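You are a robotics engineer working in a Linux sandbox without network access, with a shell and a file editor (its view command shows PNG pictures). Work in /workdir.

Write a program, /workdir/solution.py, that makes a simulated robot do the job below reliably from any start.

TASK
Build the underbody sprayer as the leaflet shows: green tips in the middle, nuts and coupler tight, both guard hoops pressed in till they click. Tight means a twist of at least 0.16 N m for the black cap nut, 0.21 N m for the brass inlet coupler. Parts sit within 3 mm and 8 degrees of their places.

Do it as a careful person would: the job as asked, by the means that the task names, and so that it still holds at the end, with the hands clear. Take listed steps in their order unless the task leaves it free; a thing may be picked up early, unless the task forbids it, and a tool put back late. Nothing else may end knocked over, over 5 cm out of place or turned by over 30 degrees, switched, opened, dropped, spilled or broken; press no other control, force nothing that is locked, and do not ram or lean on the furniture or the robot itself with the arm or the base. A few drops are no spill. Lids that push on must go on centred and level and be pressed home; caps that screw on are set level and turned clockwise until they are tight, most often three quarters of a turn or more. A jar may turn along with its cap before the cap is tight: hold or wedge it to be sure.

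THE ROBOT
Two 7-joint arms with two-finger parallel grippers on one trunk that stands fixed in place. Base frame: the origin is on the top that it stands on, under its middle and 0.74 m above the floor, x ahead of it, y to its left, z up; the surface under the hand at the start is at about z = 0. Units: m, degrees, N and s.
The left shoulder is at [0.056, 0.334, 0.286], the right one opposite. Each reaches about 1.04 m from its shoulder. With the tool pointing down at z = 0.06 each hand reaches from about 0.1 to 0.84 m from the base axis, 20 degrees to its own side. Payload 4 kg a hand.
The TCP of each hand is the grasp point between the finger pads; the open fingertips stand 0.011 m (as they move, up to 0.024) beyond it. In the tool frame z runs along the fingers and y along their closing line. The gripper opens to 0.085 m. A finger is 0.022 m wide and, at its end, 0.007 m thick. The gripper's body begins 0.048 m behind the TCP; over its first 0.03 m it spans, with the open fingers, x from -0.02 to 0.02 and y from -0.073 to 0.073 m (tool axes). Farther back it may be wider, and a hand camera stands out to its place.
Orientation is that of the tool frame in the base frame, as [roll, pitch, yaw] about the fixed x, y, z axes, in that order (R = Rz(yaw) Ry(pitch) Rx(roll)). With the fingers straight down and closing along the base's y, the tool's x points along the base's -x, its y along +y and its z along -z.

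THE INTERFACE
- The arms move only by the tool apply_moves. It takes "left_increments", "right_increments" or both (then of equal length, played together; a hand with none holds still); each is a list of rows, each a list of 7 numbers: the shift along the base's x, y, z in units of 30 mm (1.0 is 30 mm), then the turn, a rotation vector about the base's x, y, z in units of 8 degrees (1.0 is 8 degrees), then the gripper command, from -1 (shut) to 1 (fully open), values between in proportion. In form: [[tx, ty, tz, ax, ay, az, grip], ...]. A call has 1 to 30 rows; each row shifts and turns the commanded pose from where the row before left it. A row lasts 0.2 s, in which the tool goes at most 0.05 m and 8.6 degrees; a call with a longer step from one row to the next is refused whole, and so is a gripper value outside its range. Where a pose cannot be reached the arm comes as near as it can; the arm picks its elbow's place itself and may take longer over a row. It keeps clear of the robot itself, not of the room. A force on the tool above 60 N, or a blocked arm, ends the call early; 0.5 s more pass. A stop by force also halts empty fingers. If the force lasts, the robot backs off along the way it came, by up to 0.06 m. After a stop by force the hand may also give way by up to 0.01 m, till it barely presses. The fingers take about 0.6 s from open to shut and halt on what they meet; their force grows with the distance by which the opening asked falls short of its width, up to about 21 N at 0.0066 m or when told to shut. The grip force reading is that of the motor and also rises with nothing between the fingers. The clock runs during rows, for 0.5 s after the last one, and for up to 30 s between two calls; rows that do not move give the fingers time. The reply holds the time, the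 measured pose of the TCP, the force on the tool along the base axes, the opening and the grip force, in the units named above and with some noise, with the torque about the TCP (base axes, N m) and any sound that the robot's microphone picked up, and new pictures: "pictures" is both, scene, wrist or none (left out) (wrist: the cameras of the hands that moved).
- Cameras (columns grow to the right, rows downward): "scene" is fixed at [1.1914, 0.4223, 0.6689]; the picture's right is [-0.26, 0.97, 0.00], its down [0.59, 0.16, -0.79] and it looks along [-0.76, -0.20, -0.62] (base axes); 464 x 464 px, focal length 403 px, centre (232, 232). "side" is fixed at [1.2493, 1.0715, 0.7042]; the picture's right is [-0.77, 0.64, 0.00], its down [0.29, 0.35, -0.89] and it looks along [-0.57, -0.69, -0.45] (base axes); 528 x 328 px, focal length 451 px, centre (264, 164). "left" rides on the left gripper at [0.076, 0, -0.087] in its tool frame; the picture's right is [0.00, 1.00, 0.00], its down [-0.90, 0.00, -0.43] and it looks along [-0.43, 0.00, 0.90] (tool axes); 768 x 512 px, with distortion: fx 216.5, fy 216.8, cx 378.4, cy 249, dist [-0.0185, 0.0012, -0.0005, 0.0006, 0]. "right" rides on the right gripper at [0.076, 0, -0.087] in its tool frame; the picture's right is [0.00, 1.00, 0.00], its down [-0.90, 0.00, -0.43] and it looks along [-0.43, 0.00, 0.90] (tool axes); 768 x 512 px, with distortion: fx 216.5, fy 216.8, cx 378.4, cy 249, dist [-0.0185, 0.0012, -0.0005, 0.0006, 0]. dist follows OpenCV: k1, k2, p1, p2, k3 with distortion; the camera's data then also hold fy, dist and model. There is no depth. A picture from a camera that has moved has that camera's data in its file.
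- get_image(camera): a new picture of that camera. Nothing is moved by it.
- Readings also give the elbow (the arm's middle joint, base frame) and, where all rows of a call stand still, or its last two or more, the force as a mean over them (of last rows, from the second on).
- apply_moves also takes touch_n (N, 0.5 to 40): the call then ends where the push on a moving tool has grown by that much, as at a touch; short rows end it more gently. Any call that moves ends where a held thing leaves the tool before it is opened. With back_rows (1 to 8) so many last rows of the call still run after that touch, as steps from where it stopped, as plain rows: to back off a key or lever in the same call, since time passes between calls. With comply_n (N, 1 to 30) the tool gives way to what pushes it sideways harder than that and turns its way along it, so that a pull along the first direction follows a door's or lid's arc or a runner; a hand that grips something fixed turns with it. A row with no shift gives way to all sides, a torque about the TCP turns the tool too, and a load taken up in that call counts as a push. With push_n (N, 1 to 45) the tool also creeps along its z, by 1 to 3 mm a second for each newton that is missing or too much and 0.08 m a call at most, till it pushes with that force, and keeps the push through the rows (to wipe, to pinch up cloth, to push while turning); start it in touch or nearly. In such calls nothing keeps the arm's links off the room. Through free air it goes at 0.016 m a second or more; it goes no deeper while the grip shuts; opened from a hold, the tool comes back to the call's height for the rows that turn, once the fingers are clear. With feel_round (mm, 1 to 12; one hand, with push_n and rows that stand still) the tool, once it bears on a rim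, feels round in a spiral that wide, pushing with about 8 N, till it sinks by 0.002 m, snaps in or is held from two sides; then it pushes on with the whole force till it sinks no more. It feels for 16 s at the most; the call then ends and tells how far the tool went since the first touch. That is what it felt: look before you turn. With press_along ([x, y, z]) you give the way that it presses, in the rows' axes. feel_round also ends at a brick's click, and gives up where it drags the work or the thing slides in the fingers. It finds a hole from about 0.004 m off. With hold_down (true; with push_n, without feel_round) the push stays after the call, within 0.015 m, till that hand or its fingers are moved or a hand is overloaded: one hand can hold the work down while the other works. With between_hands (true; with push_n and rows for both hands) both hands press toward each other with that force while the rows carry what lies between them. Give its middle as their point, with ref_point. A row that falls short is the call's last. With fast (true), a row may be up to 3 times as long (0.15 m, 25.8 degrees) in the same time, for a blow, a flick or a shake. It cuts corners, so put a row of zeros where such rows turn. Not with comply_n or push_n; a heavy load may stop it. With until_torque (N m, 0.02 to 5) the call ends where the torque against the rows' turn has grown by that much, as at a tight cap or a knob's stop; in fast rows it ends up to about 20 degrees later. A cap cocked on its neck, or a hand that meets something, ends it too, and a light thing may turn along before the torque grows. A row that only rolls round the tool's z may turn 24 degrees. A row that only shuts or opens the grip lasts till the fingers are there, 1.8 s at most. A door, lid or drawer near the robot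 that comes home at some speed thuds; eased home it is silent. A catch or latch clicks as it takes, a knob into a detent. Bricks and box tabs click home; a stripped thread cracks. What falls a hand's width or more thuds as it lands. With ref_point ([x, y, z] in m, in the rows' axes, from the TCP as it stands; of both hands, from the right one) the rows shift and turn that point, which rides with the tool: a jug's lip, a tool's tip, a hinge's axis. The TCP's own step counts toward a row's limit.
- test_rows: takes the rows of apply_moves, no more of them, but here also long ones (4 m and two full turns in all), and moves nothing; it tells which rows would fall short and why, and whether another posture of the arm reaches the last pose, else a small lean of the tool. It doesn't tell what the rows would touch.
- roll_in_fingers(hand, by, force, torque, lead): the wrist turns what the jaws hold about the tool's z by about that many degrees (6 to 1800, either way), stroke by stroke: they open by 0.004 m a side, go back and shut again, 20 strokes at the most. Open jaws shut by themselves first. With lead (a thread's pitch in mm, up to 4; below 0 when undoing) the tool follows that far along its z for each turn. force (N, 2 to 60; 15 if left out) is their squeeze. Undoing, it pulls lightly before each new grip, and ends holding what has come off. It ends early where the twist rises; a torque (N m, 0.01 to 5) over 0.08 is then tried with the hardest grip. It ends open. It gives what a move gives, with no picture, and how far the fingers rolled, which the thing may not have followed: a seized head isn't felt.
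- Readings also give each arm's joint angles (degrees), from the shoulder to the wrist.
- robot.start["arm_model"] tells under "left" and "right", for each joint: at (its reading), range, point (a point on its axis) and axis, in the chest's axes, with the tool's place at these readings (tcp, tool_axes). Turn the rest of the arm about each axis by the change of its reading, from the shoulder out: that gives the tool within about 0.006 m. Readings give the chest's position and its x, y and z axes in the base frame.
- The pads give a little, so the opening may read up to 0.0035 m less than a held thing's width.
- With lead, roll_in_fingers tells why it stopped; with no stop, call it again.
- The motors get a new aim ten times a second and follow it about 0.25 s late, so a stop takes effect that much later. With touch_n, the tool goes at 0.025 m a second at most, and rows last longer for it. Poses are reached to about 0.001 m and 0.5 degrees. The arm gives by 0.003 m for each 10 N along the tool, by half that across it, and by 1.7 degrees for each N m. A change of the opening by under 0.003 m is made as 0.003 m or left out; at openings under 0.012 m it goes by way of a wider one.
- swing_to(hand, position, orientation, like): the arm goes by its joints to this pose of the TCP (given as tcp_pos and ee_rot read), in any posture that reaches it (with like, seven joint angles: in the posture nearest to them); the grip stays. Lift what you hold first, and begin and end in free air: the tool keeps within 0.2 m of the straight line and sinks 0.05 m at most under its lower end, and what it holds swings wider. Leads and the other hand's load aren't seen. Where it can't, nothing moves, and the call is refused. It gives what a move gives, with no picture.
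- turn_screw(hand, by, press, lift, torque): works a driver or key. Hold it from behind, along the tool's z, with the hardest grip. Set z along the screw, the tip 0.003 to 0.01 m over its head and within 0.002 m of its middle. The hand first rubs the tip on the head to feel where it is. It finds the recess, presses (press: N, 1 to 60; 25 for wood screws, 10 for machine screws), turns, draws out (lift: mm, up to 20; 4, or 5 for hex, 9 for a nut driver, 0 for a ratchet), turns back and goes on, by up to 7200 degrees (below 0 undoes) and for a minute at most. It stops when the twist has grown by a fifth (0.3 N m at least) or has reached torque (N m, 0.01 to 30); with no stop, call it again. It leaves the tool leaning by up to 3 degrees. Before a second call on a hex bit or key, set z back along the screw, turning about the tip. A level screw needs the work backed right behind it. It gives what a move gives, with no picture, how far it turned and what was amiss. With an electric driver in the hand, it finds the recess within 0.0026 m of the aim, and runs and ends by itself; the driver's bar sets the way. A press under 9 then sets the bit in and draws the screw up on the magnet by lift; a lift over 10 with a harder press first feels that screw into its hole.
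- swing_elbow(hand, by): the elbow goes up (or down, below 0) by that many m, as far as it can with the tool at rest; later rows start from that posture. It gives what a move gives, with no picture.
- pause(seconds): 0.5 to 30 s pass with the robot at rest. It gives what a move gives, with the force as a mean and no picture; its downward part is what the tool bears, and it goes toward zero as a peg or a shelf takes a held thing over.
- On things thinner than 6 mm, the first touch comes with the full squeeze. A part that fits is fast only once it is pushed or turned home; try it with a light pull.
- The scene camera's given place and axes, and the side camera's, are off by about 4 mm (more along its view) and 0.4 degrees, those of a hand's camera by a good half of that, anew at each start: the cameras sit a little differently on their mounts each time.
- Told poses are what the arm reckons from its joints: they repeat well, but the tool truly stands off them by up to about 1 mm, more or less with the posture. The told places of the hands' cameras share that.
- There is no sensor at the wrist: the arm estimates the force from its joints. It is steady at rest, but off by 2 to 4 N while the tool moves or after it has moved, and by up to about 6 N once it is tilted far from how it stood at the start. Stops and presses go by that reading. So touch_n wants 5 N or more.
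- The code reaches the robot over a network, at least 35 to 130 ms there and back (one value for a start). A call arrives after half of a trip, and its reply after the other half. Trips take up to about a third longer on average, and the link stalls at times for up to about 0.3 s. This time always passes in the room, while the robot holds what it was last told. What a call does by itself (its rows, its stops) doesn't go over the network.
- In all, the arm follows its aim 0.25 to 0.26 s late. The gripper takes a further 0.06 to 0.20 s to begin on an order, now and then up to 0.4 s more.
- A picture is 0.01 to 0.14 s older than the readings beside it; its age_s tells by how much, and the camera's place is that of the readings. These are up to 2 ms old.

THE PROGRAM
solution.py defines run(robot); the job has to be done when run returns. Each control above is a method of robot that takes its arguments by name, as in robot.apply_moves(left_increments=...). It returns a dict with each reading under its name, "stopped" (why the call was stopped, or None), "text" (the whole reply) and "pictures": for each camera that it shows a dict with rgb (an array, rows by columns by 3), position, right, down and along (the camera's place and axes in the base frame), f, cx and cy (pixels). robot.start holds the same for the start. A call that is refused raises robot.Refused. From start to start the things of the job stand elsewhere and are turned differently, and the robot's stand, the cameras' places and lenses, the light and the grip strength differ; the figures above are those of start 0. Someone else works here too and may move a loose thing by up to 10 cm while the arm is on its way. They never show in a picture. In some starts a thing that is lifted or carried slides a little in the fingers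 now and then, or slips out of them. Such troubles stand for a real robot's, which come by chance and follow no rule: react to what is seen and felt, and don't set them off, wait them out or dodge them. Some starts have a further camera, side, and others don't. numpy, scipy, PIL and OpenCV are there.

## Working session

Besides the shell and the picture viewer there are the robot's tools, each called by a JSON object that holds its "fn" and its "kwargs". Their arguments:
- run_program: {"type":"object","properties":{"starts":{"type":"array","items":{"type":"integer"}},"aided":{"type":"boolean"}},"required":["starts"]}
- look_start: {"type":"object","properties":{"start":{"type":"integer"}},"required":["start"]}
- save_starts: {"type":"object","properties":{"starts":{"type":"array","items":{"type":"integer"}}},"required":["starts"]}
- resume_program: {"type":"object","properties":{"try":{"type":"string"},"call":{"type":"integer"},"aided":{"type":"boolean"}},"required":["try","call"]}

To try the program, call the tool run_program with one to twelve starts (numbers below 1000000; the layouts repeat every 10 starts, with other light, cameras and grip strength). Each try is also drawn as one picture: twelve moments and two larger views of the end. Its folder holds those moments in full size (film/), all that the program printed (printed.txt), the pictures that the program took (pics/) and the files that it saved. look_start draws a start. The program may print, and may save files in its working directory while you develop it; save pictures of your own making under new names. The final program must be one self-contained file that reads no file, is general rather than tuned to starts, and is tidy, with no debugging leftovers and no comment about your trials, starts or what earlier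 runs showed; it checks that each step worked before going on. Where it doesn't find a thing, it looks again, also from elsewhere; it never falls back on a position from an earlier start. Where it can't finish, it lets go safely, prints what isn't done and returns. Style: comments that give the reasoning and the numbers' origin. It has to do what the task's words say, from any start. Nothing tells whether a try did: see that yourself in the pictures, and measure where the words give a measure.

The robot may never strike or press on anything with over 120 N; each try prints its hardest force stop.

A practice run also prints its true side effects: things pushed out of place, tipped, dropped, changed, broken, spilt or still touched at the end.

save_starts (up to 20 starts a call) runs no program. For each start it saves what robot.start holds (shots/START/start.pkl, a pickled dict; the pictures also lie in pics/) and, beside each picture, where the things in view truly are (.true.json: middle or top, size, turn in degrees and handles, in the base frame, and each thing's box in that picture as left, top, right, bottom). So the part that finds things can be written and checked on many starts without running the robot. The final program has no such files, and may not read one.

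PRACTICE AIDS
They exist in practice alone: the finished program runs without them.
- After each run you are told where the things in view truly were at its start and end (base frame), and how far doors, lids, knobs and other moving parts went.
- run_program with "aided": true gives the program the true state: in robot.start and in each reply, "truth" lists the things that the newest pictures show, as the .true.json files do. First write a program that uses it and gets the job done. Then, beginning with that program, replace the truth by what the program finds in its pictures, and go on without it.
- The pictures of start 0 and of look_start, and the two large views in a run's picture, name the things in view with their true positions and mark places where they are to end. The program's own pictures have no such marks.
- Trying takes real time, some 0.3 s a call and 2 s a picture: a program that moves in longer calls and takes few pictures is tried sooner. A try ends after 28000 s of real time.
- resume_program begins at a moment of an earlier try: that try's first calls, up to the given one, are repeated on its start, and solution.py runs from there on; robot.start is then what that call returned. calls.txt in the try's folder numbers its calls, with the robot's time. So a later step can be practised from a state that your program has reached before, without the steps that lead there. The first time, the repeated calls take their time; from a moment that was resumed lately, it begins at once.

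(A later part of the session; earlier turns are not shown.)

```bash
cd /workdir && cat src/5_bench.py src/6_plan.py
```

```text
# ---------------------------------------------------------------- what is where

@dataclass(eq=False)
class Seat:
    """A place on the bar. The part's base meets it at `entry` and ends up at `home`."""
    kind: Kind
    spot: tuple
    entry: float
    home: float
    under: 'Seat' = None
    filled: bool = False


def leaflet_steps():
    """The leaflet's steps 2 to 5. The heights were felt with the parts in the fingers."""
    strainers = [Seat(kind, spot, PORT_TOP * MM, 0.0555)
                 for kind, spot in zip([BLUE] * 4 + [RED], PORTS)]
    tips = [Seat(kind, under.spot, 0.0865, 0.0805, under)
            for kind, under in zip([YELLOW, GREEN, GREEN, YELLOW], strainers)]
    caps = [Seat(NUT, under.spot, 0.1025, 0.0685, under) for under in tips]
    caps.append(Seat(COUPLER, PORTS[4], 0.0865, 0.0685, strainers[4]))
    hoops = [Seat(HOOP, (x, 0), SOCKET_TOP * MM, 0.030) for x in (-FOOT_X, FOOT_X)]
    return [strainers, tips, caps, hoops]


def posts(spots, height, radius):
    return [(x, y, 0, x, y, height, radius) for x, y in spots]


# Whatever is in the hand's way is a set of rods: end, end and radius.
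BAR_RODS = ([(-165, -12, 38, 165, -12, 38, 17), (0, 0, 38, 0, 60, 38, 17)]
            + [(x, -66, 17, x, 66, 17, 17) for x in (-FOOT_X, FOOT_X)]
            + posts(SOCKETS, SOCKET_TOP, 11.5) + posts(PORTS, 66, 15) + posts(PORTS, PORT_TOP, 11))
RIM = [(91.3, 136.3), (-91.3, 136.3), (-91.3, -136.3), (91.3, -136.3)]
TRAY_RODS = ([(*a, z, *b, z, 1.6) for a, b in zip(RIM, RIM[1:] + RIM) for z in (3, 7, 10.6)]
             + posts(STRAINER_RINGS, 16, 10.3) + posts(TIP_RINGS, 11.5, 6.3))
LEAFLET_RODS = [(-LEAFLET_HALF - 5, z / 2 + 12, z, LEAFLET_HALF + 5, z / 2 + 12, z, 17)
                for z in range(10, LEAFLET_TOP, 25)]
TRUNK_RODS = posts([(0, 0)], 700, 30) + posts([(0, 0)], 120, 65) + posts([(60, 330)], 340, 52)


def placed_rods(rods, place):
    rods = np.array(rods) * MM
    return np.c_[placed(rods[:, :3], place), placed(rods[:, 3:6], place), rods[:, 6]]


class Bench:
    """What the robot knows of the things on the table."""

    def __init__(self):
        self.steps = leaflet_steps()
        self.bar = self.tray = self.leaflet = self.top = self.room = None
        self.loose = []

    def read_fixtures(self, views):
        """Finds them roughly, which is enough to move about and to aim the next views."""
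        self.bar = search(views, BAR_PATTERN)
        self.tray = search(views, TRAY_PATTERN)
        self.leaflet = search(views, LEAFLET_PATTERN)

    def read_parts(self, views, kinds):
        self.top, self.room = find_top(views)
        self.loose = []
        for kind in kinds:
            wanted = sum(seat.kind is kind and not seat.filled for seat in sum(self.steps, []))
            for seen in sightings(kind, views, self.top)[:4 * wanted + 12]:
                if sum(part.kind is kind for part in self.loose) == wanted:
                    break
                near = best_views(views, seen.middle, 3)
                if len(near) > 1 and not self.known(seen):
                    part = identify(seen, near, self.top, self.floor(seen.middle))
                    if part.score > 0.6 and not self.known(part):
                        self.loose.append(part)

    def refresh(self, target, view):
        """Refits a part from straight above, and the tray and the standing parts round it."""
        if in_tray(target.middle, self.tray, 0.04):
            tray, _, share = fit_edges([view], TRAY_EDGES, self.tray, reaches=(3, 1.5))
            if share < 0.15:
                raise Trouble('the tray is not where it was')
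            self.tray = tray
        for part in self.loose:
            near = part.upright and apart(part.middle, target.middle) < 0.06 and part.kind is not HOOP
            if part is target or (near and best_views([view], part.middle, 1)):
                patch = Patch(view, part.kind, part.middle, self.top)
                _, found = fit_part(part, [patch], self.floor(part.middle))
                if found.score > 0.6 and part.upright:
                    part.middle, part.yaw = found.middle, found.yaw
                elif found.score < (0.6 if part is target else 0.2):
                    raise Trouble(f'a {part.kind.name} is not where it was')
        if target.kind is NUT and target.upright:
            # Shadows blur a nut's colour, but not the edges of its top.
            top = target.at(0.025)
            edges = np.vstack([ring_edge(0, 0, top[2] / MM, radius) for radius in (7, 16)])
            target.middle[:2] = fit_edges([view], edges, np.r_[top[:2], 0], reaches=(3, 2, 1.5))[0][:2]

    def locate(self, seat, view):
        """The part as it is to sit, placed by what a view shows of the seat itself."""
        part = self.mounted(seat)
        if seat.under:
            under = self.see_mounted(seat.under, view)
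            part.middle[:2] = under.middle[:2]
            return part
        edges = FOOT_EDGES if seat.kind is HOOP else ring_edge(0, 0, PORT_TOP, BORE)
        place, _, share = fit_edges([view], edges, np.r_[part.middle[:2], part.yaw])
        if share < 0.5:
            raise Trouble(f'the seat for the {seat.kind.name} is not where it was')
        part.middle[:2], part.yaw = place[:2], place[2]
        return part

    def see_mounted(self, seat, view):
        part = self.mounted(seat)
        _, found = fit_part(part, [Patch(view, seat.kind, part.middle, self.top)], seat.home)
        if found.score < 0.5 or apart(found.middle, part.middle) > 0.005:
            raise Trouble(f'the {seat.kind.name} is not seen in its seat')
        return found

    def known(self, part):
        """Whether the part would lie in something that is known already."""
        point, room = (part.at(0.093), 0.02) if part.kind is HOOP else (part.middle, 0.002)
        return gap(point[None], self.rods(tray=False))[0] < room

    def floor(self, points):
        return TRAY_FLOOR * MM * in_tray(points, self.tray)

    def mounted(self, seat):
        """The part as it sits in its seat."""
        middle = placed([*np.multiply(seat.spot, MM), seat.home + seat.kind.middle], self.bar)
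        return Part(seat.kind, middle, self.bar[2])

    def rods(self, without=(), tray=True):
        parts = [part for part in self.loose if part not in without]
        parts += [self.mounted(seat) for seat in sum(self.steps, []) if seat.filled]
        return np.vstack([placed_rods(BAR_RODS, self.bar), placed_rods(TRUNK_RODS, (0, 0, 0)),
                          placed_rods(LEAFLET_RODS, self.leaflet)]
                         + [placed_rods(TRAY_RODS, self.tray)] * tray
                         + [part.rods() for part in parts])

    def clearance(self, pose, balls, rods):
        """How near the hand and the forearm come to the rods, or to the surface under them."""
        wrist, elbow = wrist_and_elbow(pose)
        points = np.vstack([pose[:3] + balls[:, :3] @ rot(*pose[3:]).T,
                            np.linspace(wrist, elbow, 5)])
        room = np.minimum(gap(points, rods), points[:, 2] - self.floor(points) + MM)
        return (room - np.r_[balls[:, 3], [0.05] * 5]).min()

    def route(self, start, goal, balls):
        """The lowest clear way: straight, or up, across and down."""
        rods, best = self.rods(), (-np.inf,)
        wanted = min([0.018] + [0.8 * self.clearance(end, balls, rods) for end in (start, goal)])
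        for height in 0, 0.13, 0.17, 0.21, 0.26, 0.32, 0.4:
            way = [start] + [within_reach(raised(end, height - end[2]))
                             for end in (start, goal) if height > end[2] + 0.005] + [goal]
            room = min(self.clearance(pose, balls, rods) for a, b in zip(way, way[1:])
                       for pose in np.linspace(a, b, int(np.linalg.norm(
                           (b - a) * [1, 1, 1, 0.002, 0.004, 0.004]) / 0.015) + 2))
            if room >= wanted:
                return way[1:]
            best = max(best, (room, -height, way[1:]))
        return best[2]


# ---------------------------------------------------------------- choosing grips

HOVER = 0.045   # the hand comes straight down from this much higher

# Standing parts: the width gripped, the fingertips' height over the base, and how much higher
# they must be for each unit of slope. That clears rings, the tray's rim and a tip's flange.
STANDING = {'strainer': (0.0186, 0.023, 0.003), 'tip': (0.0125, 0.0108, 0.007),
            'nut': (0.032, 0.009, 0.011), 'coupler': (0.032, 0.009, 0.011),
            'hoop': (0.010, 0.085, 0.0)}


def ways_to_turn(part):
    """Lists (height and width of the grip, the tilt to set the part down at, cost).

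    Fingers that lean 45 degrees one way can lean as much the other way, and so stand a part up.
    A tip needs two goes: by its flange till it rests on its stub, then by its body.
    """
    if part.kind.family == 'tip':
        flange, body = (0.00725, 0.0186), (0.0155, 0.0125)
        if part.tilt < 80:
            return [(*body, 0, 0), (*flange, 45, 8)]
        return [(*flange, 45, 0), (*flange, 105, 8)]
    hold = (part.kind.middle, STANDING[part.kind.family][0])
    return [(*hold, 0, 0), (*hold, part.kind.rests[1], 8)]


@dataclass
class Grasp:
    """How to take a part. With a goal, it is to be set down again as that, the tool at `axes`."""
    part: Part
    pose: np.ndarray
    width: float
    opening: float
    cost: float
    goal: Part = None
    axes: np.ndarray = None

    @property
    def balls(self):
        return hand_balls(self.opening, self.width)


def crowding(room):
    """The cost of passing things this closely; places are known to about a millimetre."""
    return max(0, 4 - room / MM) ** 2 / 4


def standing_pose(part, yaw, tilt, higher=0.0):
    width, height, per_slope = STANDING[part.kind.family]
    tips = part.at(height + higher + per_slope * abs(np.tan(np.radians(tilt))))
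    return np.r_[tips - finger_reach(width) * rot(yaw, tilt)[:, 2], yaw, tilt, 0]


def yaws_for(part):
    if part.kind is HOOP:   # the fingers shut across its top bar
        return wrap(part.yaw + np.array([-90.0, 90.0]))
    return np.arange(-170.0, 171, 10)


def seat_yaws(bench, seat, tilt):
    """The longest run of yaws at which the hand can work at a seat with this tilt."""
    part, rods = bench.mounted(seat), bench.rods()
    rods = rods[np.hypot(*(rods[:, :2] - part.middle[:2]).T) > 0.005]   # not the seat's own port
    width = STANDING[seat.kind.family][0]
    runs = [[]]
    for yaw in yaws_for(part):
        pose = standing_pose(part, yaw, tilt)
        if (reachable(pose) and reachable(raised(pose, HOVER))
                and bench.clearance(pose, hand_balls(width + 0.012, width), rods) > 0.005):
            runs[-1].append(yaw)
        else:
            runs.append([])
    return max(runs, key=len)


def plan_taking(bench, part, seat, like=None):
    """The best grasp of a standing part that also lets the hand put it in its seat."""
    width, rods = STANDING[part.kind.family][0], bench.rods(without=[part])
    options = []
    for tilt in 0, 7, -7, 14, -14, 21, -21, 28:
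        if len(seat_yaws(bench, seat, tilt)) < (7 if seat.kind in (NUT, COUPLER) else 1):
            continue
        for yaw, higher, spare in product(yaws_for(part), (0, 0.0025), (0.005, 0.0025)):
            pose = standing_pose(part, yaw, tilt, higher)
            cost = (0.06 * abs(tilt) + 0.006 * abs(yaw - bearing(pose)) + 300 * (higher - spare)
                    + 1.5 + (0 if like is None else 0.02 * np.linalg.norm(pose[3:] - like[3:])))
            options.append(Grasp(part, pose, width, width + 2 * spare, cost))
    best = None
    for grasp in sorted(options, key=lambda grasp: grasp.cost):
        if best and grasp.cost > best.cost:
            break
        if reachable(grasp.pose):
            grasp.cost += crowding(bench.clearance(grasp.pose, grasp.balls, rods))
            best = grasp if not best or grasp.cost < best.cost else best
    return best


def free_spots(bench, part):
    """Bare places on the table where the arm works at ease, the handiest first."""
    cells = MAP[::8, ::8][bench.room[::8, ::8] > 0.035]
    spots = np.c_[cells, np.zeros(len(cells))]
    room = np.minimum(gap(spots + 0.02 * UP, bench.rods(without=[part])), 0.08)
    out = np.linalg.norm(cells - SHOULDER[:2], axis=1)
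    cost = abs(out - 0.47) - 4 * room + 0.2 * np.linalg.norm(cells - part.middle[:2], axis=1)
    return [spots[i] for i in np.argsort(cost) if room[i] > 0.03][:60]


def plan_setting_down(bench, part, spots, tilt, lean, way, inside, balls):
    """Where the hand, leaning by `lean`, can leave the part so that it is easy to take again."""
    rods, best = bench.rods(without=[part]), (np.inf, None, None)
    for (rank, spot), turn in product(enumerate(spots), (0, 30, -30, 60, -60, 90, -90, 115, -115)):
        cost, yaw = 0.03 * rank + 0.006 * abs(turn), bearing(spot) + turn
        if cost > best[0]:
            continue
        goal = Part(part.kind, spot, wrap(yaw + 90 - 90 * way), tilt).resting(0)
        pose = np.r_[goal.middle - rot(yaw, lean) @ inside, yaw, lean, 0]
        poses = [pose, raised(pose, HOVER)]
        if tilt:   # to stand it up from there, the hand will come from the side of its top
            poses.append(np.r_[goal.middle + 0.012 * UP, wrap(goal.yaw + 180), 48, 0])
        if all(map(reachable, poses)):
            room = min(bench.clearance(pose, balls[balls[:, 3] > 0], rods) for pose in poses)
            cost += crowding(room - 0.004)
            if cost < best[0]:
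                best = cost, goal, rot(yaw, lean)
    return best


def plan_turning(bench, part, like=None):
    """The best way to take a part and set it down standing, or at least lying more handily."""
    options = []
    for (height, width, tilt, cost), way, lean in product(ways_to_turn(part), (-1, 1),
                                                          range(-42, 61, 6)):
        end_lean = lean + way * (part.tilt - tilt)
        if not -48 <= end_lean <= 60 or (part.tilt > 150 and tilt == 0):
            continue
        # A lying part is gripped across; rolled about its axis a little, the hand reaches farther.
        for spin in (0, 8, -8, 16, -16) if 0 < part.tilt < 180 else range(0, 360, 20):
            axes = (Rotation.from_rotvec(spin * part.frame[2], degrees=True).as_matrix()
                    @ rot(part.yaw + (90 - 90 * way), lean))
            for depth, side in product((0.007, 0.005, 0.003, 0.0015), (0, -0.003, 0.003, -0.006, 0.006)):
                point = np.array([side, 0, finger_reach(width) - depth])
                pose = make_pose(part.at(height) - axes @ point, axes)
                price = (cost + 0.0005 * ((lean - 8) ** 2 + (end_lean - 8) ** 2) + 0.1 * abs(pose[5])
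                         + 0.006 * abs(pose[3] - bearing(pose)) + 400 * (0.007 - depth)
                         + 150 * abs(side)
                         + (0 if like is None else 0.02 * np.linalg.norm(pose[3:] - like[3:])))
                options.append((price, pose, width, tilt, end_lean, way))

    # The part's own wider pieces are in the fingers' way too.
    others, spots, endings, best = bench.rods(without=[part]), free_spots(bench, part), {}, None
    for price, pose, width, tilt, end_lean, way in sorted(options, key=lambda option: option[0]):
        if best and price > best.cost:
            break
        if not reachable(pose):
            continue
        rods = np.vstack([others] + [rod for rod in part.rods() if rod[6] > width / 2 + MM])
        inside = (part.middle - pose[:3]) @ rot(*pose[3:])
        cost, opening = min((price + extra + crowding(bench.clearance(
            pose, hand_balls(width + 2 * spare, width), rods) + 1.5 * MM), width + 2 * spare)
            for spare, extra in ((0.005, 0), (0.0025, 0.8)))
        if best and cost > best.cost:
            continue
        balls, key = hand_balls(width + 0.008, width), (width, tilt, end_lean, way)
        if key not in endings:
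            endings[key] = plan_setting_down(bench, part, spots, tilt, end_lean, way, inside, balls)
        extra, goal, axes = endings[key]
        if goal:
            lowest = (goal.middle + (balls[:, :3] - inside) @ axes.T)[:, 2] - balls[:, 3]
            cost += extra + crowding(lowest.min() + 3.5 * MM)
            if not best or cost < best.cost:
                best = Grasp(part, pose, width, opening, cost, goal, axes)
    return best


def plan(bench, part, seat, like=None):
    grasp = plan_taking(bench, part, seat, like) if part.upright else None
    if not grasp and part.kind is not HOOP:
        grasp = plan_turning(bench, part, like)
    return grasp
```

```bash
cd /workdir && cat src/7_job.py
```

```text
# ---------------------------------------------------------------- the job

PITCH = 0.003 / 360                      # of the threads, for each degree
TIGHT = {NUT: 0.16, COUPLER: 0.21}       # N m, from the task
# A part is well inside its seat once its base is this low. For a nut or the coupler that is
# on the thread's start; a hoop's legs slide in that far before its clips are met.
INSIDE = {'strainer': 0.066, 'tip': 0.0835, 'nut': 0.079, 'coupler': 0.079, 'hoop': 0.037}
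# Where to try again (mm, in the tool's x and y). The fingers centre a part along y only.
NUDGES = [(0, 0), (1, 0), (-1, 0), (0, 1), (0, -1), (2.2, 0), (-2.2, 0)]


class Job:
    def __init__(self, robot):
        self.arm, self.bench = Arm(robot), Bench()
        self.mount = None     # the hand camera's error, once it is measured
        self.held = None      # the grasp whose part is in the fingers
        self.inside = None    # that part's middle, in the tool's frame
        self.load = np.zeros((0, 4))
        self.surveys = 0

    # -------- moving and looking

    def balls(self):
        opening = round(max(self.arm.opening, self.arm.width), 3)
        return np.vstack([hand_balls(opening, opening), self.load])

    def travel(self, goal, **options):
        self.arm.go(*self.bench.route(self.arm.pose, goal, self.balls()), **options)
        if self.held and self.arm.width < self.held.width - 0.0045:
            raise Trouble(f'the {self.held.part.kind.name} slipped')

    def view(self):
        mount = np.zeros(6) if self.mount is None else self.mount
        return View(self.arm.picture(), mount, self.arm.pose, self.arm.width)

    def look_at(self, point, yaw, tilt, height=0.16):
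        """Puts the camera straight over a point, or as near to that as there is room for."""
        axes, rods = rot(yaw, np.clip(tilt, -21, 21)), self.bench.rods()
        for higher, aside in sorted(product(np.arange(0, 0.25, 0.02), (0, 0.025, 0.05, 0.075)), key=sum):
            eye = point + (height + higher) * UP + aside * heading(yaw)
            pose = within_reach(make_pose(eye - axes @ CAMERA, axes))
            if (self.bench.clearance(pose, self.balls(), rods) > 0.018
                    and apart(wrist_and_elbow(pose)[0], SHOULDER) > 0.12):
                break
        self.travel(pose, rest=1)
        return self.view()

    def survey(self, kinds):
        """Finds everything afresh. No two surveys look from the same places."""
        bench, views = self.bench, []
        shift = 0.03 * heading(137 * self.surveys) * (self.surveys > 0)
        self.surveys += 1
        if self.mount is None:
            for pose in (0.35, 0.22, 0.33, 0, 0, 0), (0.45, 0.17, 0.33, -70, 0, 0):
                self.arm.go(np.r_[shift, 0, 0, 0] + pose, rest=1)
                views.append(self.view())
            bench.read_fixtures(views)

        # Three sides of the bar show its place and, the first time, how the camera sits.
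        middle = np.r_[bench.bar[:2], 0] + shift
        close = [self.look_at(middle + 0.07 * heading(yaw), yaw, tilt, 0.29)
                 for yaw, tilt in ((-75, 0), (65, 0), (0, 5))]
        views += close
        bar, mount, share = fit_edges(close, BAR_EDGES, search(views, BAR_PATTERN), self.mount is None)
        if share < 0.25:
            raise Trouble('the bar is not clearly seen')
        bench.bar = bar
        if self.mount is None:
            self.mount = mount
            for view in views:
                view.aim(mount)

        if HOOP in kinds:
            orange = cv2.GaussianBlur(level_map(views, 'orange', 0.08), (0, 0), 10)
            middle = np.r_[MAP.reshape(-1, 2)[(orange * bench.top).argmax()], 0] + shift
            for step, yaw in ((0.1, 0.02, 0), -75), ((0, -0.07, 0), -90), ((0.05, 0, 0), -30):
                views.append(self.look_at(middle + step, max(yaw, bearing(middle) - 60), -7, 0.31))
        else:
            for side in -0.16, 0, 0.15:
                point = np.r_[bench.tray[:2], 0] + shift + [-0.02, side, 0]
                views.append(self.look_at(point, bearing(point) / 2, 8, 0.24))
            bench.tray, share = find_tray(views)
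            if share < 0.15:
                raise Trouble('the tray is not clearly seen')
        bench.leaflet = search(views, LEAFLET_PATTERN)
        bench.read_parts(views, kinds)

    # -------- taking and setting down

    def take(self, grasp, seat):
        """Looks, grips and lifts. Does nothing more if the part lies otherwise than was thought."""
        arm, bench, part = self.arm, self.bench, grasp.part
        arm.opening = max(grasp.opening, 0.04)
        above = self.look_at(part.middle, *grasp.pose[3:5], 0.19 if part.kind is HOOP else 0.16)
        bench.refresh(part, above)
        grasp = self.replan(part, seat, grasp)
        self.travel(raised(grasp.pose, HOVER), rest=1)

        # A second view tells how it lies, and that nobody has moved it meanwhile.
        found = identify(part, [above, self.view()], bench.top, bench.floor(part.middle))
        if found.score < 0.55 or apart(found.middle, part.middle) > 0.006:
            raise Trouble(f'the {part.kind.name} is not where it was')
        if not (found.upright and part.upright):
            surprise = abs(found.tilt - part.tilt) > 20
            part.middle, part.yaw, part.tilt = found.middle, found.yaw, found.tilt
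            if surprise:
                return
            grasp = self.replan(part, seat, grasp)
        arm.opening = grasp.opening
        self.travel(raised(grasp.pose, HOVER))
        arm.settle(raised(grasp.pose, HOVER))
        if arm.move(raised(grasp.pose, 0.004), grasp.pose, step=0.005, touch_n=8):
            if arm.pose[2] > grasp.pose[2] + 0.004:
                raise Trouble(f'the fingers met something beside the {part.kind.name}')
            arm.go(raised(arm.pose, 0.001))
        arm.grip(0)
        if not -0.0035 < arm.width - grasp.width < 0.003:
            arm.grip(grasp.opening + 0.004)
            raise Trouble(f'the fingers missed the {part.kind.name}')

        pose, axes = arm.pose, rot(*arm.pose[3:])
        self.held, self.inside = replace(grasp, pose=pose), (part.middle - pose[:3]) @ axes * [1, 0, 1]
        rims = part.carry(part.kind.rims[:, ::4].reshape(-1, 3))
        self.load = np.c_[(rims - pose[:3]) @ axes, np.zeros(len(rims))]
        bench.loose.remove(part)
        arm.go(raised(pose, 0.02), raised(pose, HOVER), step=0.008)

    def replan(self, part, seat, grasp):
        grasp = plan(self.bench, part, seat, like=grasp.pose)
        if not grasp:
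            raise Trouble(f'the {part.kind.name} is out of reach')
        return grasp

    def carrying(self, part, axes):
        """The pose that brings the held part to where `part` is."""
        return make_pose(part.middle - axes @ self.inside, axes)

    def let_go(self):
        self.arm.grip(self.arm.width + 0.008)
        self.held, self.load = None, self.load[:0]

    def rise(self):
        self.arm.go(raised(self.arm.pose, 0.012), raised(self.arm.pose, HOVER), step=0.015)

    def set_down(self, goal, axes):
        pose = self.carrying(goal, axes)
        self.travel(raised(pose, HOVER))
        if not self.arm.move(raised(pose, 0.008), step=0.005, touch_n=8):
            self.arm.move(raised(pose, -0.002), step=0.001, touch_n=5)
        self.let_go()
        self.bench.loose.append(goal)
        self.rise()

    # -------- putting parts in

    def put(self, seat):
        arm, bench, tilt = self.arm, self.bench, self.held.pose[4]
        yaws = seat_yaws(bench, seat, 7 * round(tilt / 7))
        if not yaws:
            raise Trouble(f'no room at the seat for the {seat.kind.name}')
        goal = bench.mounted(seat)
        ahead = bearing(goal.middle)
        last = np.clip(ahead - 80, yaws[0], max(yaws[0], yaws[-1] - 160))
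        yaw = min(last + 160, yaws[-1]) if seat.kind in TIGHT else min(yaws, key=lambda y: abs(y - ahead))
        mouth = np.r_[goal.middle[:2], seat.entry]
        goal = bench.locate(seat, self.look_at(mouth, yaw, tilt))
        if seat.kind is HOOP:
            yaw = min(yaws_for(goal), key=lambda y: abs(y - yaw))

        goal = self.insert(seat, goal, rot(yaw, tilt))
        if seat.kind in TIGHT:
            self.screw(goal, yaw, last, tilt)
        elif seat.kind is HOOP:
            self.press()
        self.let_go()
        seat.filled = True
        self.rise()
        if seat.kind not in TIGHT:
            try:
                bench.see_mounted(seat, self.look_at(mouth, yaw, tilt))
            except Trouble:
                seat.filled = False
                raise

    def insert(self, seat, goal, axes):
        """Lowers the held part gently; where it lands on the rim, tries beside that.

        Returns the part as it then sits.
        """
        arm = self.arm
        home = self.carrying(goal, axes)
        over = raised(home, seat.entry - seat.home + 0.004)
        self.travel(raised(over, 0.02))
        for x, y in NUDGES:
            nudge = np.r_[placed([x * MM, y * MM, 0], (0, 0, home[3])), 0, 0, 0]
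            arm.go(over + nudge, step=0.01)
            arm.settle(over + nudge)
            # The stop comes 0.3 s late, so slow rows keep the push under 10 N.
            arm.move(raised(home, -0.002) + nudge, step=0.0012, touch_n=6)
            short = arm.pose[2] - home[2]
            if arm.width < self.held.width - 0.0045:
                raise Trouble(f'the {seat.kind.name} slipped')
            if seat.home + short < INSIDE[seat.kind.family]:
                return replace(goal, middle=goal.middle + nudge[:3] + short * UP)
            arm.go(np.r_[arm.pose[:2], over[2:]], step=0.005)
        raise Trouble(f'the {seat.kind.name} would not go in')

    def stroke(self, cap, first, last, tilt, lead=0.0, row=20, **options):
        """Turns the hand about the cap's axis; returns how far it went clockwise, and any stop."""
        yaws = np.linspace(first, last, int(abs(first - last) / row) + 2)[1:]
        poses = [raised(standing_pose(cap, yaw, tilt), lead * (yaw - first)) for yaw in yaws]
        start = self.arm.pose[3]
        stopped = self.arm.follow(poses, **options)
        return start - self.arm.pose[3], stopped

    def screw(self, cap, first, last, tilt):
        """Screws a cap down stroke by stroke. It has some 790 degrees to go to its seat."""
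        arm = self.arm
        # The first quarter turn is pressed, so that the thread takes.
        pose = arm.pose
        poses = [np.r_[self.carrying(cap, rot(yaw, tilt))[:2], pose[2], yaw, tilt, 0]
                 for yaw in np.arange(first - 7.5, max(last, first - 120), -7.5)]
        arm.follow(poses, push_n=5)
        turned = pose[3] - arm.pose[3]
        cap.middle[2] += arm.pose[2] - pose[2]
        free = [arm.twist]
        while turned < 1500:
            if arm.pose[3] < last + 35:
                arm.grip(0.041)
                self.stroke(cap, arm.pose[3], first, tilt, fast=True)
                arm.settle(standing_pose(cap, first, tilt))
                free.append(arm.twist)
                arm.grip(0)
                if not 0.028 < arm.width < 0.035:
                    raise Trouble(f'the {cap.kind.name} is not on its thread')
            went, stopped = self.stroke(cap, arm.pose[3], last + 25, tilt, PITCH, fast=True,
                                        until_torque=0.25)
            turned += went
            cap.middle[2] = max(cap.middle[2] - went * PITCH, 0.081)
            if stopped or arm.twist - np.median(free) > 0.15 or turned > 900:
                if self.tighten(cap, tilt, np.median(free)) >= TIGHT[cap.kind]:
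                    return
        raise Trouble(f'the {cap.kind.name} does not get tight')

    def tighten(self, cap, tilt, zero):
        """Twists on in small steps till the fingers slip; returns the twist that was held."""
        twists = []
        for count in range(1, 9):
            self.arm.play([[0, 0, 0, 0, 0, -3]] + [np.zeros(6)] * 3)
            twists.append(self.arm.twist - zero)
            if count == 3 and max(twists) < 0.12:
                break
        return np.convolve(twists, np.ones(3) / 3, 'valid').max()

    def press(self):
        """Presses a hoop home; its clips take at about 17 N."""
        clicked = False
        for force in 22, 30, 38:
            self.arm.move(raised(self.arm.pose, -0.016), step=0.001, touch_n=force)
            clicked |= self.arm.clicked
            if clicked:
                return
            self.arm.go(raised(self.arm.pose, 0.001))
        raise Trouble('the hoop did not click')

    # -------- the steps

    def next_move(self, seats):
        """The easiest grasp for any of the empty seats; standing parts go first and make room."""
        choices = []
        for kind in dict.fromkeys(seat.kind for seat in seats):
            seat = max((seat for seat in seats if seat.kind is kind),
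                       key=lambda seat: apart(self.bench.mounted(seat).middle, SHOULDER))
            for part in self.bench.loose:
                grasp = plan(self.bench, part, seat) if part.kind is kind else None
                if grasp:
                    choices.append((grasp.cost + 6 * bool(grasp.goal), len(choices), grasp, seat))
        if not choices:
            raise Trouble('no part for ' + ', '.join(seat.kind.name for seat in seats) + ' is in reach')
        return min(choices)[2:]

    def recover(self, kinds):
        """Gets the hand clear, looks at everything again and sets down what it still holds."""
        arm = self.arm
        if self.held and arm.width < self.held.width - 0.0045:
            self.let_go()
        arm.move(within_reach(raised(arm.pose, 0.06)), step=0.015)
        self.survey(kinds)
        if self.held:
            part, lean = self.held.part, self.held.pose[4]
            way = 1 if abs(wrap(self.held.pose[3] - part.yaw)) < 90 else -1
            _, goal, axes = plan_setting_down(self.bench, part, free_spots(self.bench, part), part.tilt,
                                              lean, way, self.inside, self.held.balls)
            if not goal:
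                raise Trouble(f'no room to set the {part.kind.name} down')
            self.set_down(goal, axes)

    def do_step(self, seats, kinds, lost):
        """Fills the seats of one step of the leaflet; `lost` asks for a survey first."""
        troubles = 0
        for _ in range(12 * len(seats)):
            empty = [seat for seat in seats if not seat.filled]
            if not empty or troubles > 7:
                break
            try:
                if lost:
                    self.recover(kinds)
                    lost = False
                grasp, seat = self.next_move(empty)
                self.take(grasp, seat)
                if self.held and self.held.goal:
                    self.set_down(self.held.goal, self.held.axes)
                elif self.held:
                    self.put(seat)
            except Trouble as trouble:
                print(f'Trying again: {trouble}.')
                troubles, lost = troubles + 1, True
        return all(seat.filled for seat in seats)

    def build(self):
        self.arm.get_ready()
        strainers, tips, caps, hoops = self.bench.steps
        small = [NUT, COUPLER, RED, BLUE, GREEN, YELLOW]
        return (self.do_step(strainers, small, True) and self.do_step(tips, small, False)
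                and self.do_step(caps, small, False) and self.do_step(hoops, [HOOP], True))

    def withdraw(self):
        self.arm.move(within_reach(raised(self.arm.pose, max(0.33 - self.arm.pose[2], 0))))


def run(robot):
    job = Job(robot)
    done = job.build()
    job.withdraw()
    missing = [seat.kind.name for seat in sum(job.bench.steps, []) if not seat.filled]
    print('The sprayer is built.' if done else f'Not fitted: {", ".join(missing)}.')
```

```bash
cd /workdir && ls runs/009_start0 | head -80; cut -c1-260 runs/009_start0/log.txt | head -130
```

```text
calls.txt
film
film.png
log.txt
pics
printed.txt
solution.py
v000.pkl
v001.pkl
v002.pkl
v003.pkl
v004.pkl
v005.pkl
v006.pkl
v007.pkl
v008.pkl
v009.pkl
v010.pkl
v011.pkl
v012.pkl
v013.pkl
v014.pkl
v015.pkl
v016.pkl
v017.pkl
v018.pkl
v019.pkl
v020.pkl
v021.pkl
v022.pkl
v023.pkl
v024.pkl
v025.pkl
v026.pkl
v027.pkl
v028.pkl
v029.pkl
v030.pkl
v031.pkl
v032.pkl
v033.pkl
v034.pkl
v035.pkl
v036.pkl
v037.pkl
v038.pkl
v039.pkl
v040.pkl
v041.pkl
v042.pkl
v043.pkl
v044.pkl
v045.pkl
v046.pkl
v047.pkl
v048.pkl
v049.pkl
v050.pkl
v051.pkl
v052.pkl
v053.pkl
v054.pkl
v055.pkl
v056.pkl
v057.pkl
v058.pkl
v059.pkl
v060.pkl
v061.pkl
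v062.pkl
v063.pkl
v064.pkl
v065.pkl
v066.pkl
v067.pkl
v068.pkl
v069.pkl
v070.pkl
v071.pkl
v072.pkl
   1.8   #1 apply 6  p [437.8 321.6 400.5 -179.9 -0.2 0.1] F [0.7, 0.3, -0.5] Mz 0.05 w 85.2 J [-49, 22, -76, 78, 22, 95, 156] ez 0.68  
   3.8   #2 swing 0 {'hand': 'right', 'position': [0.32, -0.234, 0.396], 'orientation': [180, 0, 155], 'like': [20, -5, 0, 95, 0, 90, 135]} p [437.7 321.8 399.8 -179.9 -0.1 0.0] F [0.5, 0.3, -0.1] Mz 0.06 w 85.2 J [-49, 22, -76, 78, 22, 95, 156] ez 0.68  
  13.4   #3 swing 0 {'hand': 'left', 'position': [0.35, 0.22, 0.33], 'orientation': [180, 0, 0], 'like': [20, 2, 0, 102, 0, 76, -20]} p [350.2 219.9 330.6 -0.3 -0.2 0.0] F [0.5, 2.0, 1.7] Mz 0.08 w 85.2 J [7, 1, -13, 101, 0, 78, -20] ez 0.71  
  15.0   #4 apply 5  p [349.5 220.3 390.0 -0.2 -0.2 0.0] F [0.9, -0.7, 1.6] Mz -0.04 w 85.2 J [7, 0, -13, 91, 0, 89, -20] ez 0.71  
  16.2   #5 apply 3  p [350.1 219.8 330.3 0.2 0.2 0.2] F [0.7, 0.8, 1.8] Mz 0.02 w 85.2 J [7, 1, -14, 102, 0, 78, -21] ez 0.71  
  16.2 VIEW 0
  19.1   #7 apply 11  p [450.8 169.8 330.0 -69.9 -0.0 -0.1] F [0.1, 0.0, 2.1] Mz -0.04 w 85.2 J [7, 17, -21, 83, 6, 81, 42] ez 0.69  
  19.1 VIEW 1
  21.9   #9 apply 5  p [392.0 217.8 203.2 -74.9 0.1 -0.3] F [-1.2, 0.9, 2.3] Mz -0.04 w 85.2 J [1, 14, -21, 112, 6, 55, 50] ez 0.69  
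  21.9 VIEW 2
  26.6   #11 apply 20  p [392.1 206.0 202.6 64.8 -0.0 0.2] F [0.2, -0.1, 1.6] Mz -0.07 w 85.2 J [23, 14, 4, 112, -1, 55, -84] ez 0.70  
  26.6 VIEW 3
  29.3   #13 apply 10  p [395.7 213.1 196.5 0.0 4.9 0.0] F [-0.3, 0.4, 1.7] Mz 0.03 w 85.2 J [15, 12, -7, 116, 4, 48, -24] ez 0.70  
  29.3 VIEW 4
  29.3 edges 260 [   0.3905    0.2088 -180.6766] share 0.72
  32.8   #15 apply 9  p [645.6 26.7 142.8 -13.5 8.0 0.0] F [0.6, 0.4, 1.7] Mz -0.05 w 85.2 J [25, 50, -8, 60, 9, 63, -20] ez 0.55  
  32.8 VIEW 5
  34.6   #17 apply 5  p [643.5 181.1 143.5 -7.0 8.0 0.0] F [0.2, 1.1, 1.4] Mz -0.05 w 85.2 J [11, 42, -7, 76, 8, 54, -13] ez 0.60  
  34.6 VIEW 6
  36.4   #19 apply 5  p [643.8 323.7 143.4 -0.4 8.1 0.0] F [0.3, -0.6, 2.0] Mz 0.0 w 85.2 J [-3, 40, -6, 80, 5, 52, -4] ez 0.61  
  36.4 VIEW 7
  36.4 edges 270 [0.7202 0.1691 0.0522] share 0.59
  36.4 edges 270 [  0.7203   0.169  180.1291] share 0.24
  36.4 SURVEY bar [   0.3905    0.2088 -180.6766] tray [0.7202 0.1691 0.0522] leaflet [   0.364   -0.07  -180.   ] mount [ 1.5477 -0.7464 -2.4181 -5.1266 -0.5073 -1.2031]
  36.4     black nut [650.6 194.2 16.5] yaw 0 tilt 0 score 0.89
  36.4     black nut [665.8 273.3 16.5] yaw 0 tilt 0 score 0.92
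  36.4     black nut [666.1 117.3 16.5] yaw 0 tilt 0 score 0.93
  36.4     black nut [715.7 336.5 12.5] yaw 0 tilt 0 score 0.91
  36.4     brass coupler [559.1 48.3 16.8] yaw -65 tilt 88 score 0.85
  36.4     red strainer [759.0 2.3 27.5] yaw 0 tilt 0 score 0.85
  36.4     blue strainer [765.0 245.1 31.5] yaw 0 tilt 0 score 0.86
  36.4     blue strainer [775.6 190.1 31.5] yaw 0 tilt 0 score 0.86
  36.4     blue strainer [665.0 331.2 27.5] yaw 0 tilt 0 score 0.88
  36.4     blue strainer [766.7 334.0 27.5] yaw 0 tilt 0 score 0.88
  36.4     green tip [756.5 85.0 15.0] yaw 0 tilt 0 score 0.82
  36.4     green tip [722.1 221.4 15.0] yaw 0 tilt 0 score 0.80
  36.4     yellow tip [722.0 273.5 15.0] yaw 0 tilt 0 score 0.82
  36.4     yellow tip [722.1 169.3 15.0] yaw 0 tilt 0 score 0.79
  36.4 TAKE blue strainer [766.7 334.0 27.5] yaw 0 tilt 0 score 0.88 pose [763.8 334.0 47.0 0.0 7.0 0.0] open 28.6 cost 0.4 for (132, -12)
  46.8   #21 apply 3  p [702.4 333.6 90.9 0.0 6.9 0.2] F [-1.3, 0.8, 2.2] Mz 0.1 w 39.6 J [-3, 52, -5, 67, 5, 55, -3] ez 0.55  
  46.8 VIEW 8
  46.8 edges 270 [0.7209 0.1688 0.0442] share 0.56
  46.8 REPLAN blue strainer [767.4 334.2 27.5] yaw 0 tilt 0 score 0.88 pose [764.5 334.2 47.0 0.0 7.0 0.0] open 28.6 cost 0.4
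  48.4   #23 apply 3  p [764.3 334.4 93.0 0.1 7.1 -0.3] F [0.1, 0.8, 1.4] Mz -0.16 w 39.6 J [-2, 61, -5, 47, 5, 66, -2] ez 0.49  
  48.4 VIEW 9
  48.4 identify blue strainer [767.3 334.4 27.5] yaw 0 tilt 0 score 0.83
  50.1   #25 apply 1  p [764.6 334.0 91.6 0.1 7.0 0.1] F [-0.3, 1.7, 2.2] Mz -0.11 w 28.8 J [-2, 61, -5, 46, 5, 66, -2] ez 0.49  
  52.9   #26 apply 11 {'touch_n': 8} p [765.1 333.9 47.0 0.1 7.0 0.1] F [-0.9, 1.2, 1.0] Mz -0.01 w 28.8 J [-2, 64, -5, 49, 5, 61, -2] ez 0.47  
  54.1   #27 apply 1  p [765.0 333.9 46.8 0.1 7.0 0.1] F [-0.8, 1.3, 1.3] Mz -0.01 w 18.7 J [-2, 64, -5, 49, 5, 61, -2] ez 0.47  
  56.3   #28 apply 8  p [764.6 334.4 92.1 0.1 7.0 0.1] F [-0.6, 0.7, 1.6] Mz 0.0 w 18.7 J [-2, 61, -5, 46, 5, 66, -2] ez 0.49  
  56.3 PUT blue strainer (132, -12)
  60.5   #29 apply 18  p [289.9 277.9 142.7 -120.4 6.9 -0.1] F [-1.2, 0.3, 1.6] Mz 0.06 w 18.7 J [-45, 17, -59, 133, 13, 40, 97] ez 0.69  
  60.5 VIEW 10
  60.5 INHAND blue strainer shift 0.6 -1.0 -0.0 score 0.94 inside -0.0 -0.0 19.4
  60.5 edges 20 [   0.2591    0.2221 -180.696 ] share 0.45
  60.5 PRINT Trying again: the seat for the blue strainer is not where it was.
  62.2   #31 apply 5  p [290.8 278.1 203.7 -120.3 6.8 -0.1] F [0.1, 1.1, -0.3] Mz -0.03 w 18.7 J [-63, 6, -71, 126, 0, 54, 113] ez 0.70  
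  64.5   #32 apply 8  p [367.1 235.1 202.3 -75.0 -0.0 0.1] F [-0.5, 1.1, 1.3] Mz -0.05 w 18.7 J [-25, 16, -51, 116, 15, 55, 41] ez 0.69  
  64.5 VIEW 11
  64.5 INHAND blue strainer shift 0.0 0.0 0.0 score 0.92 inside -0.0 -0.0 19.4
  69.2   #34 apply 20  p [364.8 224.3 202.0 64.9 0.2 0.0] F [0.9, -0.1, 1.0] Mz -0.01 w 18.7 J [1, 11, -22, 117, 5, 53, -90] ez 0.70  
  69.2 VIEW 12
  69.2 INHAND blue strainer shift -0.7 0.3 0.0 score 0.94 inside -0.0 -0.0 19.4
  72.0   #36 apply 10  p [370.2 229.4 197.4 0.2 4.9 0.1] F [-0.1, 1.2, -0.6] Mz -0.04 w 18.7 J [-10, 10, -34, 120, 10, 47, -30] ez 0.70  
  72.0 VIEW 13
  72.0 INHAND blue strainer shift 0.3 0.5 0.0 score 0.93 inside -0.0 -0.0 19.4
  72.0 edges 260 [   0.3904    0.2089 -180.6578] share 0.69
  74.7   #38 apply 8  p [618.2 44.2 142.6 -13.3 8.1 -0.1] F [-0.7, 0.4, 1.2] Mz -0.04 w 18.7 J [14, 49, -29, 69, 28, 61, -32] ez 0.57  
  74.7 VIEW 14
  74.7 INHAND blue strainer shift 0.1 -0.0 -0.0 score 0.91 inside -0.0 -0.0 19.4
  76.5   #40 apply 5  p [615.3 196.4 144.5 -6.7 7.6 0.1] F [1.1, 0.5, 0.9] Mz 0.01 w 18.7 J [-2, 42, -29, 82, 26, 55, -26] ez 0.60  
  76.5 VIEW 15
  76.5 INHAND blue strainer shift 0.6 0.0 0.0 score 0.89 inside -0.0 -0.0 19.4
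  78.3   #42 apply 5  p [615.8 339.1 142.5 0.2 8.4 -0.2] F [-1.2, 1.3, 1.4] Mz -0.08 w 18.7 J [-18, 40, -29, 87, 24, 51, -18] ez 0.61  
  78.3 VIEW 16
  78.3 INHAND blue strainer shift 0.0 0.8 0.0 score 0.90 inside -0.0 -0.0 19.4
  78.3 edges 270 [0.7204 0.1691 0.1368] share 0.58
  78.3 edges 270 [  0.7205   0.169  180.1457] share 0.25
  78.3 identify brass coupler [246.8 223.4 32.8] yaw -4 tilt 118 score 0.58
  78.3 identify blue strainer [573.7 364.0 10.4] yaw -62 tilt 107 score 0.00
  78.3 identify blue strainer [603.2 362.8 3.5] yaw 0 tilt 180 score 0.00
  78.3 identify blue strainer [552.4 346.7 3.5] yaw 0 tilt 180 score 0.00
  78.3 identify blue strainer [573.8 346.5 3.5] yaw 0 tilt 180 score 0.00
  78.3 identify yellow tip [237.0 222.2 11.0] yaw 0 tilt 180 score 0.43
  78.3 SURVEY bar [   0.3904    0.2089 -180.6578] tray [0.7204 0.1691 0.1368] leaflet [   0.412   -0.07  -178.   ] mount [ 1.5477 -0.7464 -2.4181 -5.1266 -0.5073 -1.2031]
  78.3     black nut [650.7 194.4 16.5] yaw 0 tilt 0 score 0.86
  78.3     black nut [666.4 117.3 16.5] yaw 0 tilt 0 score 0.93
  78.3     black nut [666.1 273.5 16.5] yaw 0 tilt 0 score 0.92
  78.3     black nut [715.9 336.8 12.5] yaw 0 tilt 0 score 0.84
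  78.3     brass coupler [559.1 48.3 16.6] yaw -63 tilt 86 score 0.76
  78.3     red strainer [759.4 2.4 27.5] yaw 0 tilt 0 score 0.82
  78.3     blue strainer [765.2 245.3 31.5] yaw 0 tilt 0 score 0.87
  78.3     blue strainer [776.0 190.2 31.5] yaw 0 tilt 0 score 0.88
  78.3     blue strainer [665.3 331.1 27.5] yaw 0 tilt 0 score 0.87
  78.3     green tip [756.9 85.1 15.0] yaw 0 tilt 0 score 0.81
  78.3     green tip [722.6 221.4 15.0] yaw 0 tilt 0 score 0.79
  78.3     yellow tip [722.3 273.5 15.0] yaw 0 tilt 0 score 0.80
  78.3     yellow tip [722.6 169.4 15.0] yaw 0 tilt 0 score 0.77
  78.3 SETDOWN blue strainer [520.0 344.0 27.5] yaw 1 tilt 0 score 0.00
  90.8   #44 apply 3  p [517.4 343.7 91.9 1.1 6.9 0.1] F [0.1, 0.5, 0.5] Mz 0.01 w 18.7 J [-20, 35, -26, 108, 26, 35, -23] ez 0.63  
  93.1   #45 apply 8 {'touch_n': 8} p [517.9 343.4 55.4 1.2 6.8 0.0] F [-0.5, 1.4, 1.1] Mz -0.03 w 18.7 J [-17, 39, -22, 110, 29, 30, -26] ez 0.62  
  95.9   #46 apply 11 {'touch_n': 5} p [518.3 344.7 46.8 1.1 6.8 0.1] F [-0.2, 0.0, 5.2] Mz 0.01 w 18.7 J [-17, 40, -21, 110, 29, 28, -26] ez 0.61  
  97.3   #47 apply 1  p [518.2 344.6 46.8 1.2 6.8 0.0] F [0.7, -1.0, 1.0] Mz 0.02 w 27.1 J [-17, 40, -21, 110, 29, 28, -26] ez 0.61  
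  98.8   #48 apply 5  p [517.8 344.1 89.4 1.1 7.3 0.2] F [0.1, 0.6, 0.5] Mz -0.08 w 27.1 J [-19, 35, -25, 109, 26, 34, -23] ez 0.63  
  98.8 TAKE blue strainer [665.3 331.1 27.5] yaw 0 tilt 0 score 0.87 pose [668.2 331.1 47.0 0.0 -7.0 0.0] open 28.6 cost 0.4 for (132, -12)
 100.8   #49 apply 3  p [579.0 331.5 110.2 0.0 -7.3 -0.1] F [0.5, 0.5, 1.1] Mz 0.07 w 40.1 J [-10, 46, -17, 78, 13, 66, -9] ez 0.58  
 100.8 VIEW 17
 100.8 edges 270 [0.7205 0.1698 0.4547] share 0.56
 100.8 REPLAN blue strainer [665.4 331.5 27.5] yaw 0 tilt 0 score 0.87 pose [668.3 331.5 47.0 0.0 -7.0 0.0] open 28.6 cost 0.4
 102.5   #51 apply 4  p [668.6 331.4 90.9 0.0 -7.1 -0.2] F [1.1, 0.8, 3.2] Mz 0.08 w 40.1 J [-6, 58, -15, 54, 13, 76, -6] ez 0.51  
 102.5 VIEW 18
 102.5 identify blue strainer [665.6 331.3 27.5] yaw 0 tilt 0 score 0.87
 104.1   #53 apply 1  p [668.2 331.5 92.5 0.0 -6.9 -0.2] F [-1.1, 1.8, 1.6] Mz 0.08 w 29.3 J [-6, 58, -15, 54, 13, 76, -6] ez 0.51  
 106.9   #54 apply 11 {'touch_n': 8} p [668.2 332.1 47.3 0.1 -6.9 0.2] F [0.5, 0.3, 0.9] Mz 0.06 w 29.3 J [-6, 61, -14, 56, 13, 71, -7] ez 0.49  
 108.1   #55 apply 1  p [668.3 332.0 47.7 0.1 -6.9 0.2] F [0.4, 0.3, 1.7] Mz 0.06 w 18.5 J [-6, 61, -14, 56, 13, 71, -7] ez 0.49  
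 110.3   #56 apply 8  p [668.2 331.7 92.9 0.1 -6.9 0.2] F [0.3, -0.2, 1.3] Mz -0.06 w 18.5 J [-6, 58, -14, 54, 12, 76, -7] ez 0.51  
 110.3 PUT blue strainer (132, -12)
 113.3   #57 apply 12  p [184.1 265.7 168.6 -30.1 -6.9 0.0] F [-0.7, 0.3, 1.5] Mz 0.01 w 18.5 J [-9, -5, -33, 141, -3, 50, 8] ez 0.70  
 113.3 VIEW 19
 113.3 INHAND blue strainer shift 1.0 0.0 0.0 score 0.95 inside -0.5 0.0 20.4
 113.3 edges 20 [   0.2588    0.223  -180.7031] share 0.10
 113.3 PRINT Trying again: the seat for the blue strainer is not where it was.
 115.0   #59 apply 5  p [184.2 265.8 229.4 -30.1 -6.9 0.0] F [0.3, -0.6, 0.0] Mz -0.17 w 18.5 J [-12, -15, -29, 133, -6, 67, 16] ez 0.69  
 117.2   #60 apply 8  p [390.8 184.4 201.5 -74.7 0.2 -0.1] F [-1.9, 0.8, 1.2] Mz 0.01 w 18.5 J [-5, 18, -36, 110, 12, 56, 38] ez 0.69  
 117.2 VIEW 20
 117.2 INHAND blue strainer shift 0.7 -0.0 -0.0 score 0.93 inside -0.5 0.0 20.4
 121.9   #62 apply 20  p [390.8 172.7 204.0 64.8 -0.0 0.0] F [-1.1, 1.4, 1.3] Mz -0.03 w 18.5 J [20, 15, -6, 110, 2, 55, -92] ez 0.69  
 121.9 VIEW 21
 121.9 INHAND blue strainer shift 0.1 0.4 0.0 score 0.92 inside -0.5 0.0 20.4
 124.7   #64 apply 10  p [394.8 179.8 197.3 0.1 5.1 -0.2] F [0.3, 0.1, 2.3] Mz 0.01 w 18.5 J [9, 14, -20, 114, 9, 49, -34] ez 0.69  
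```

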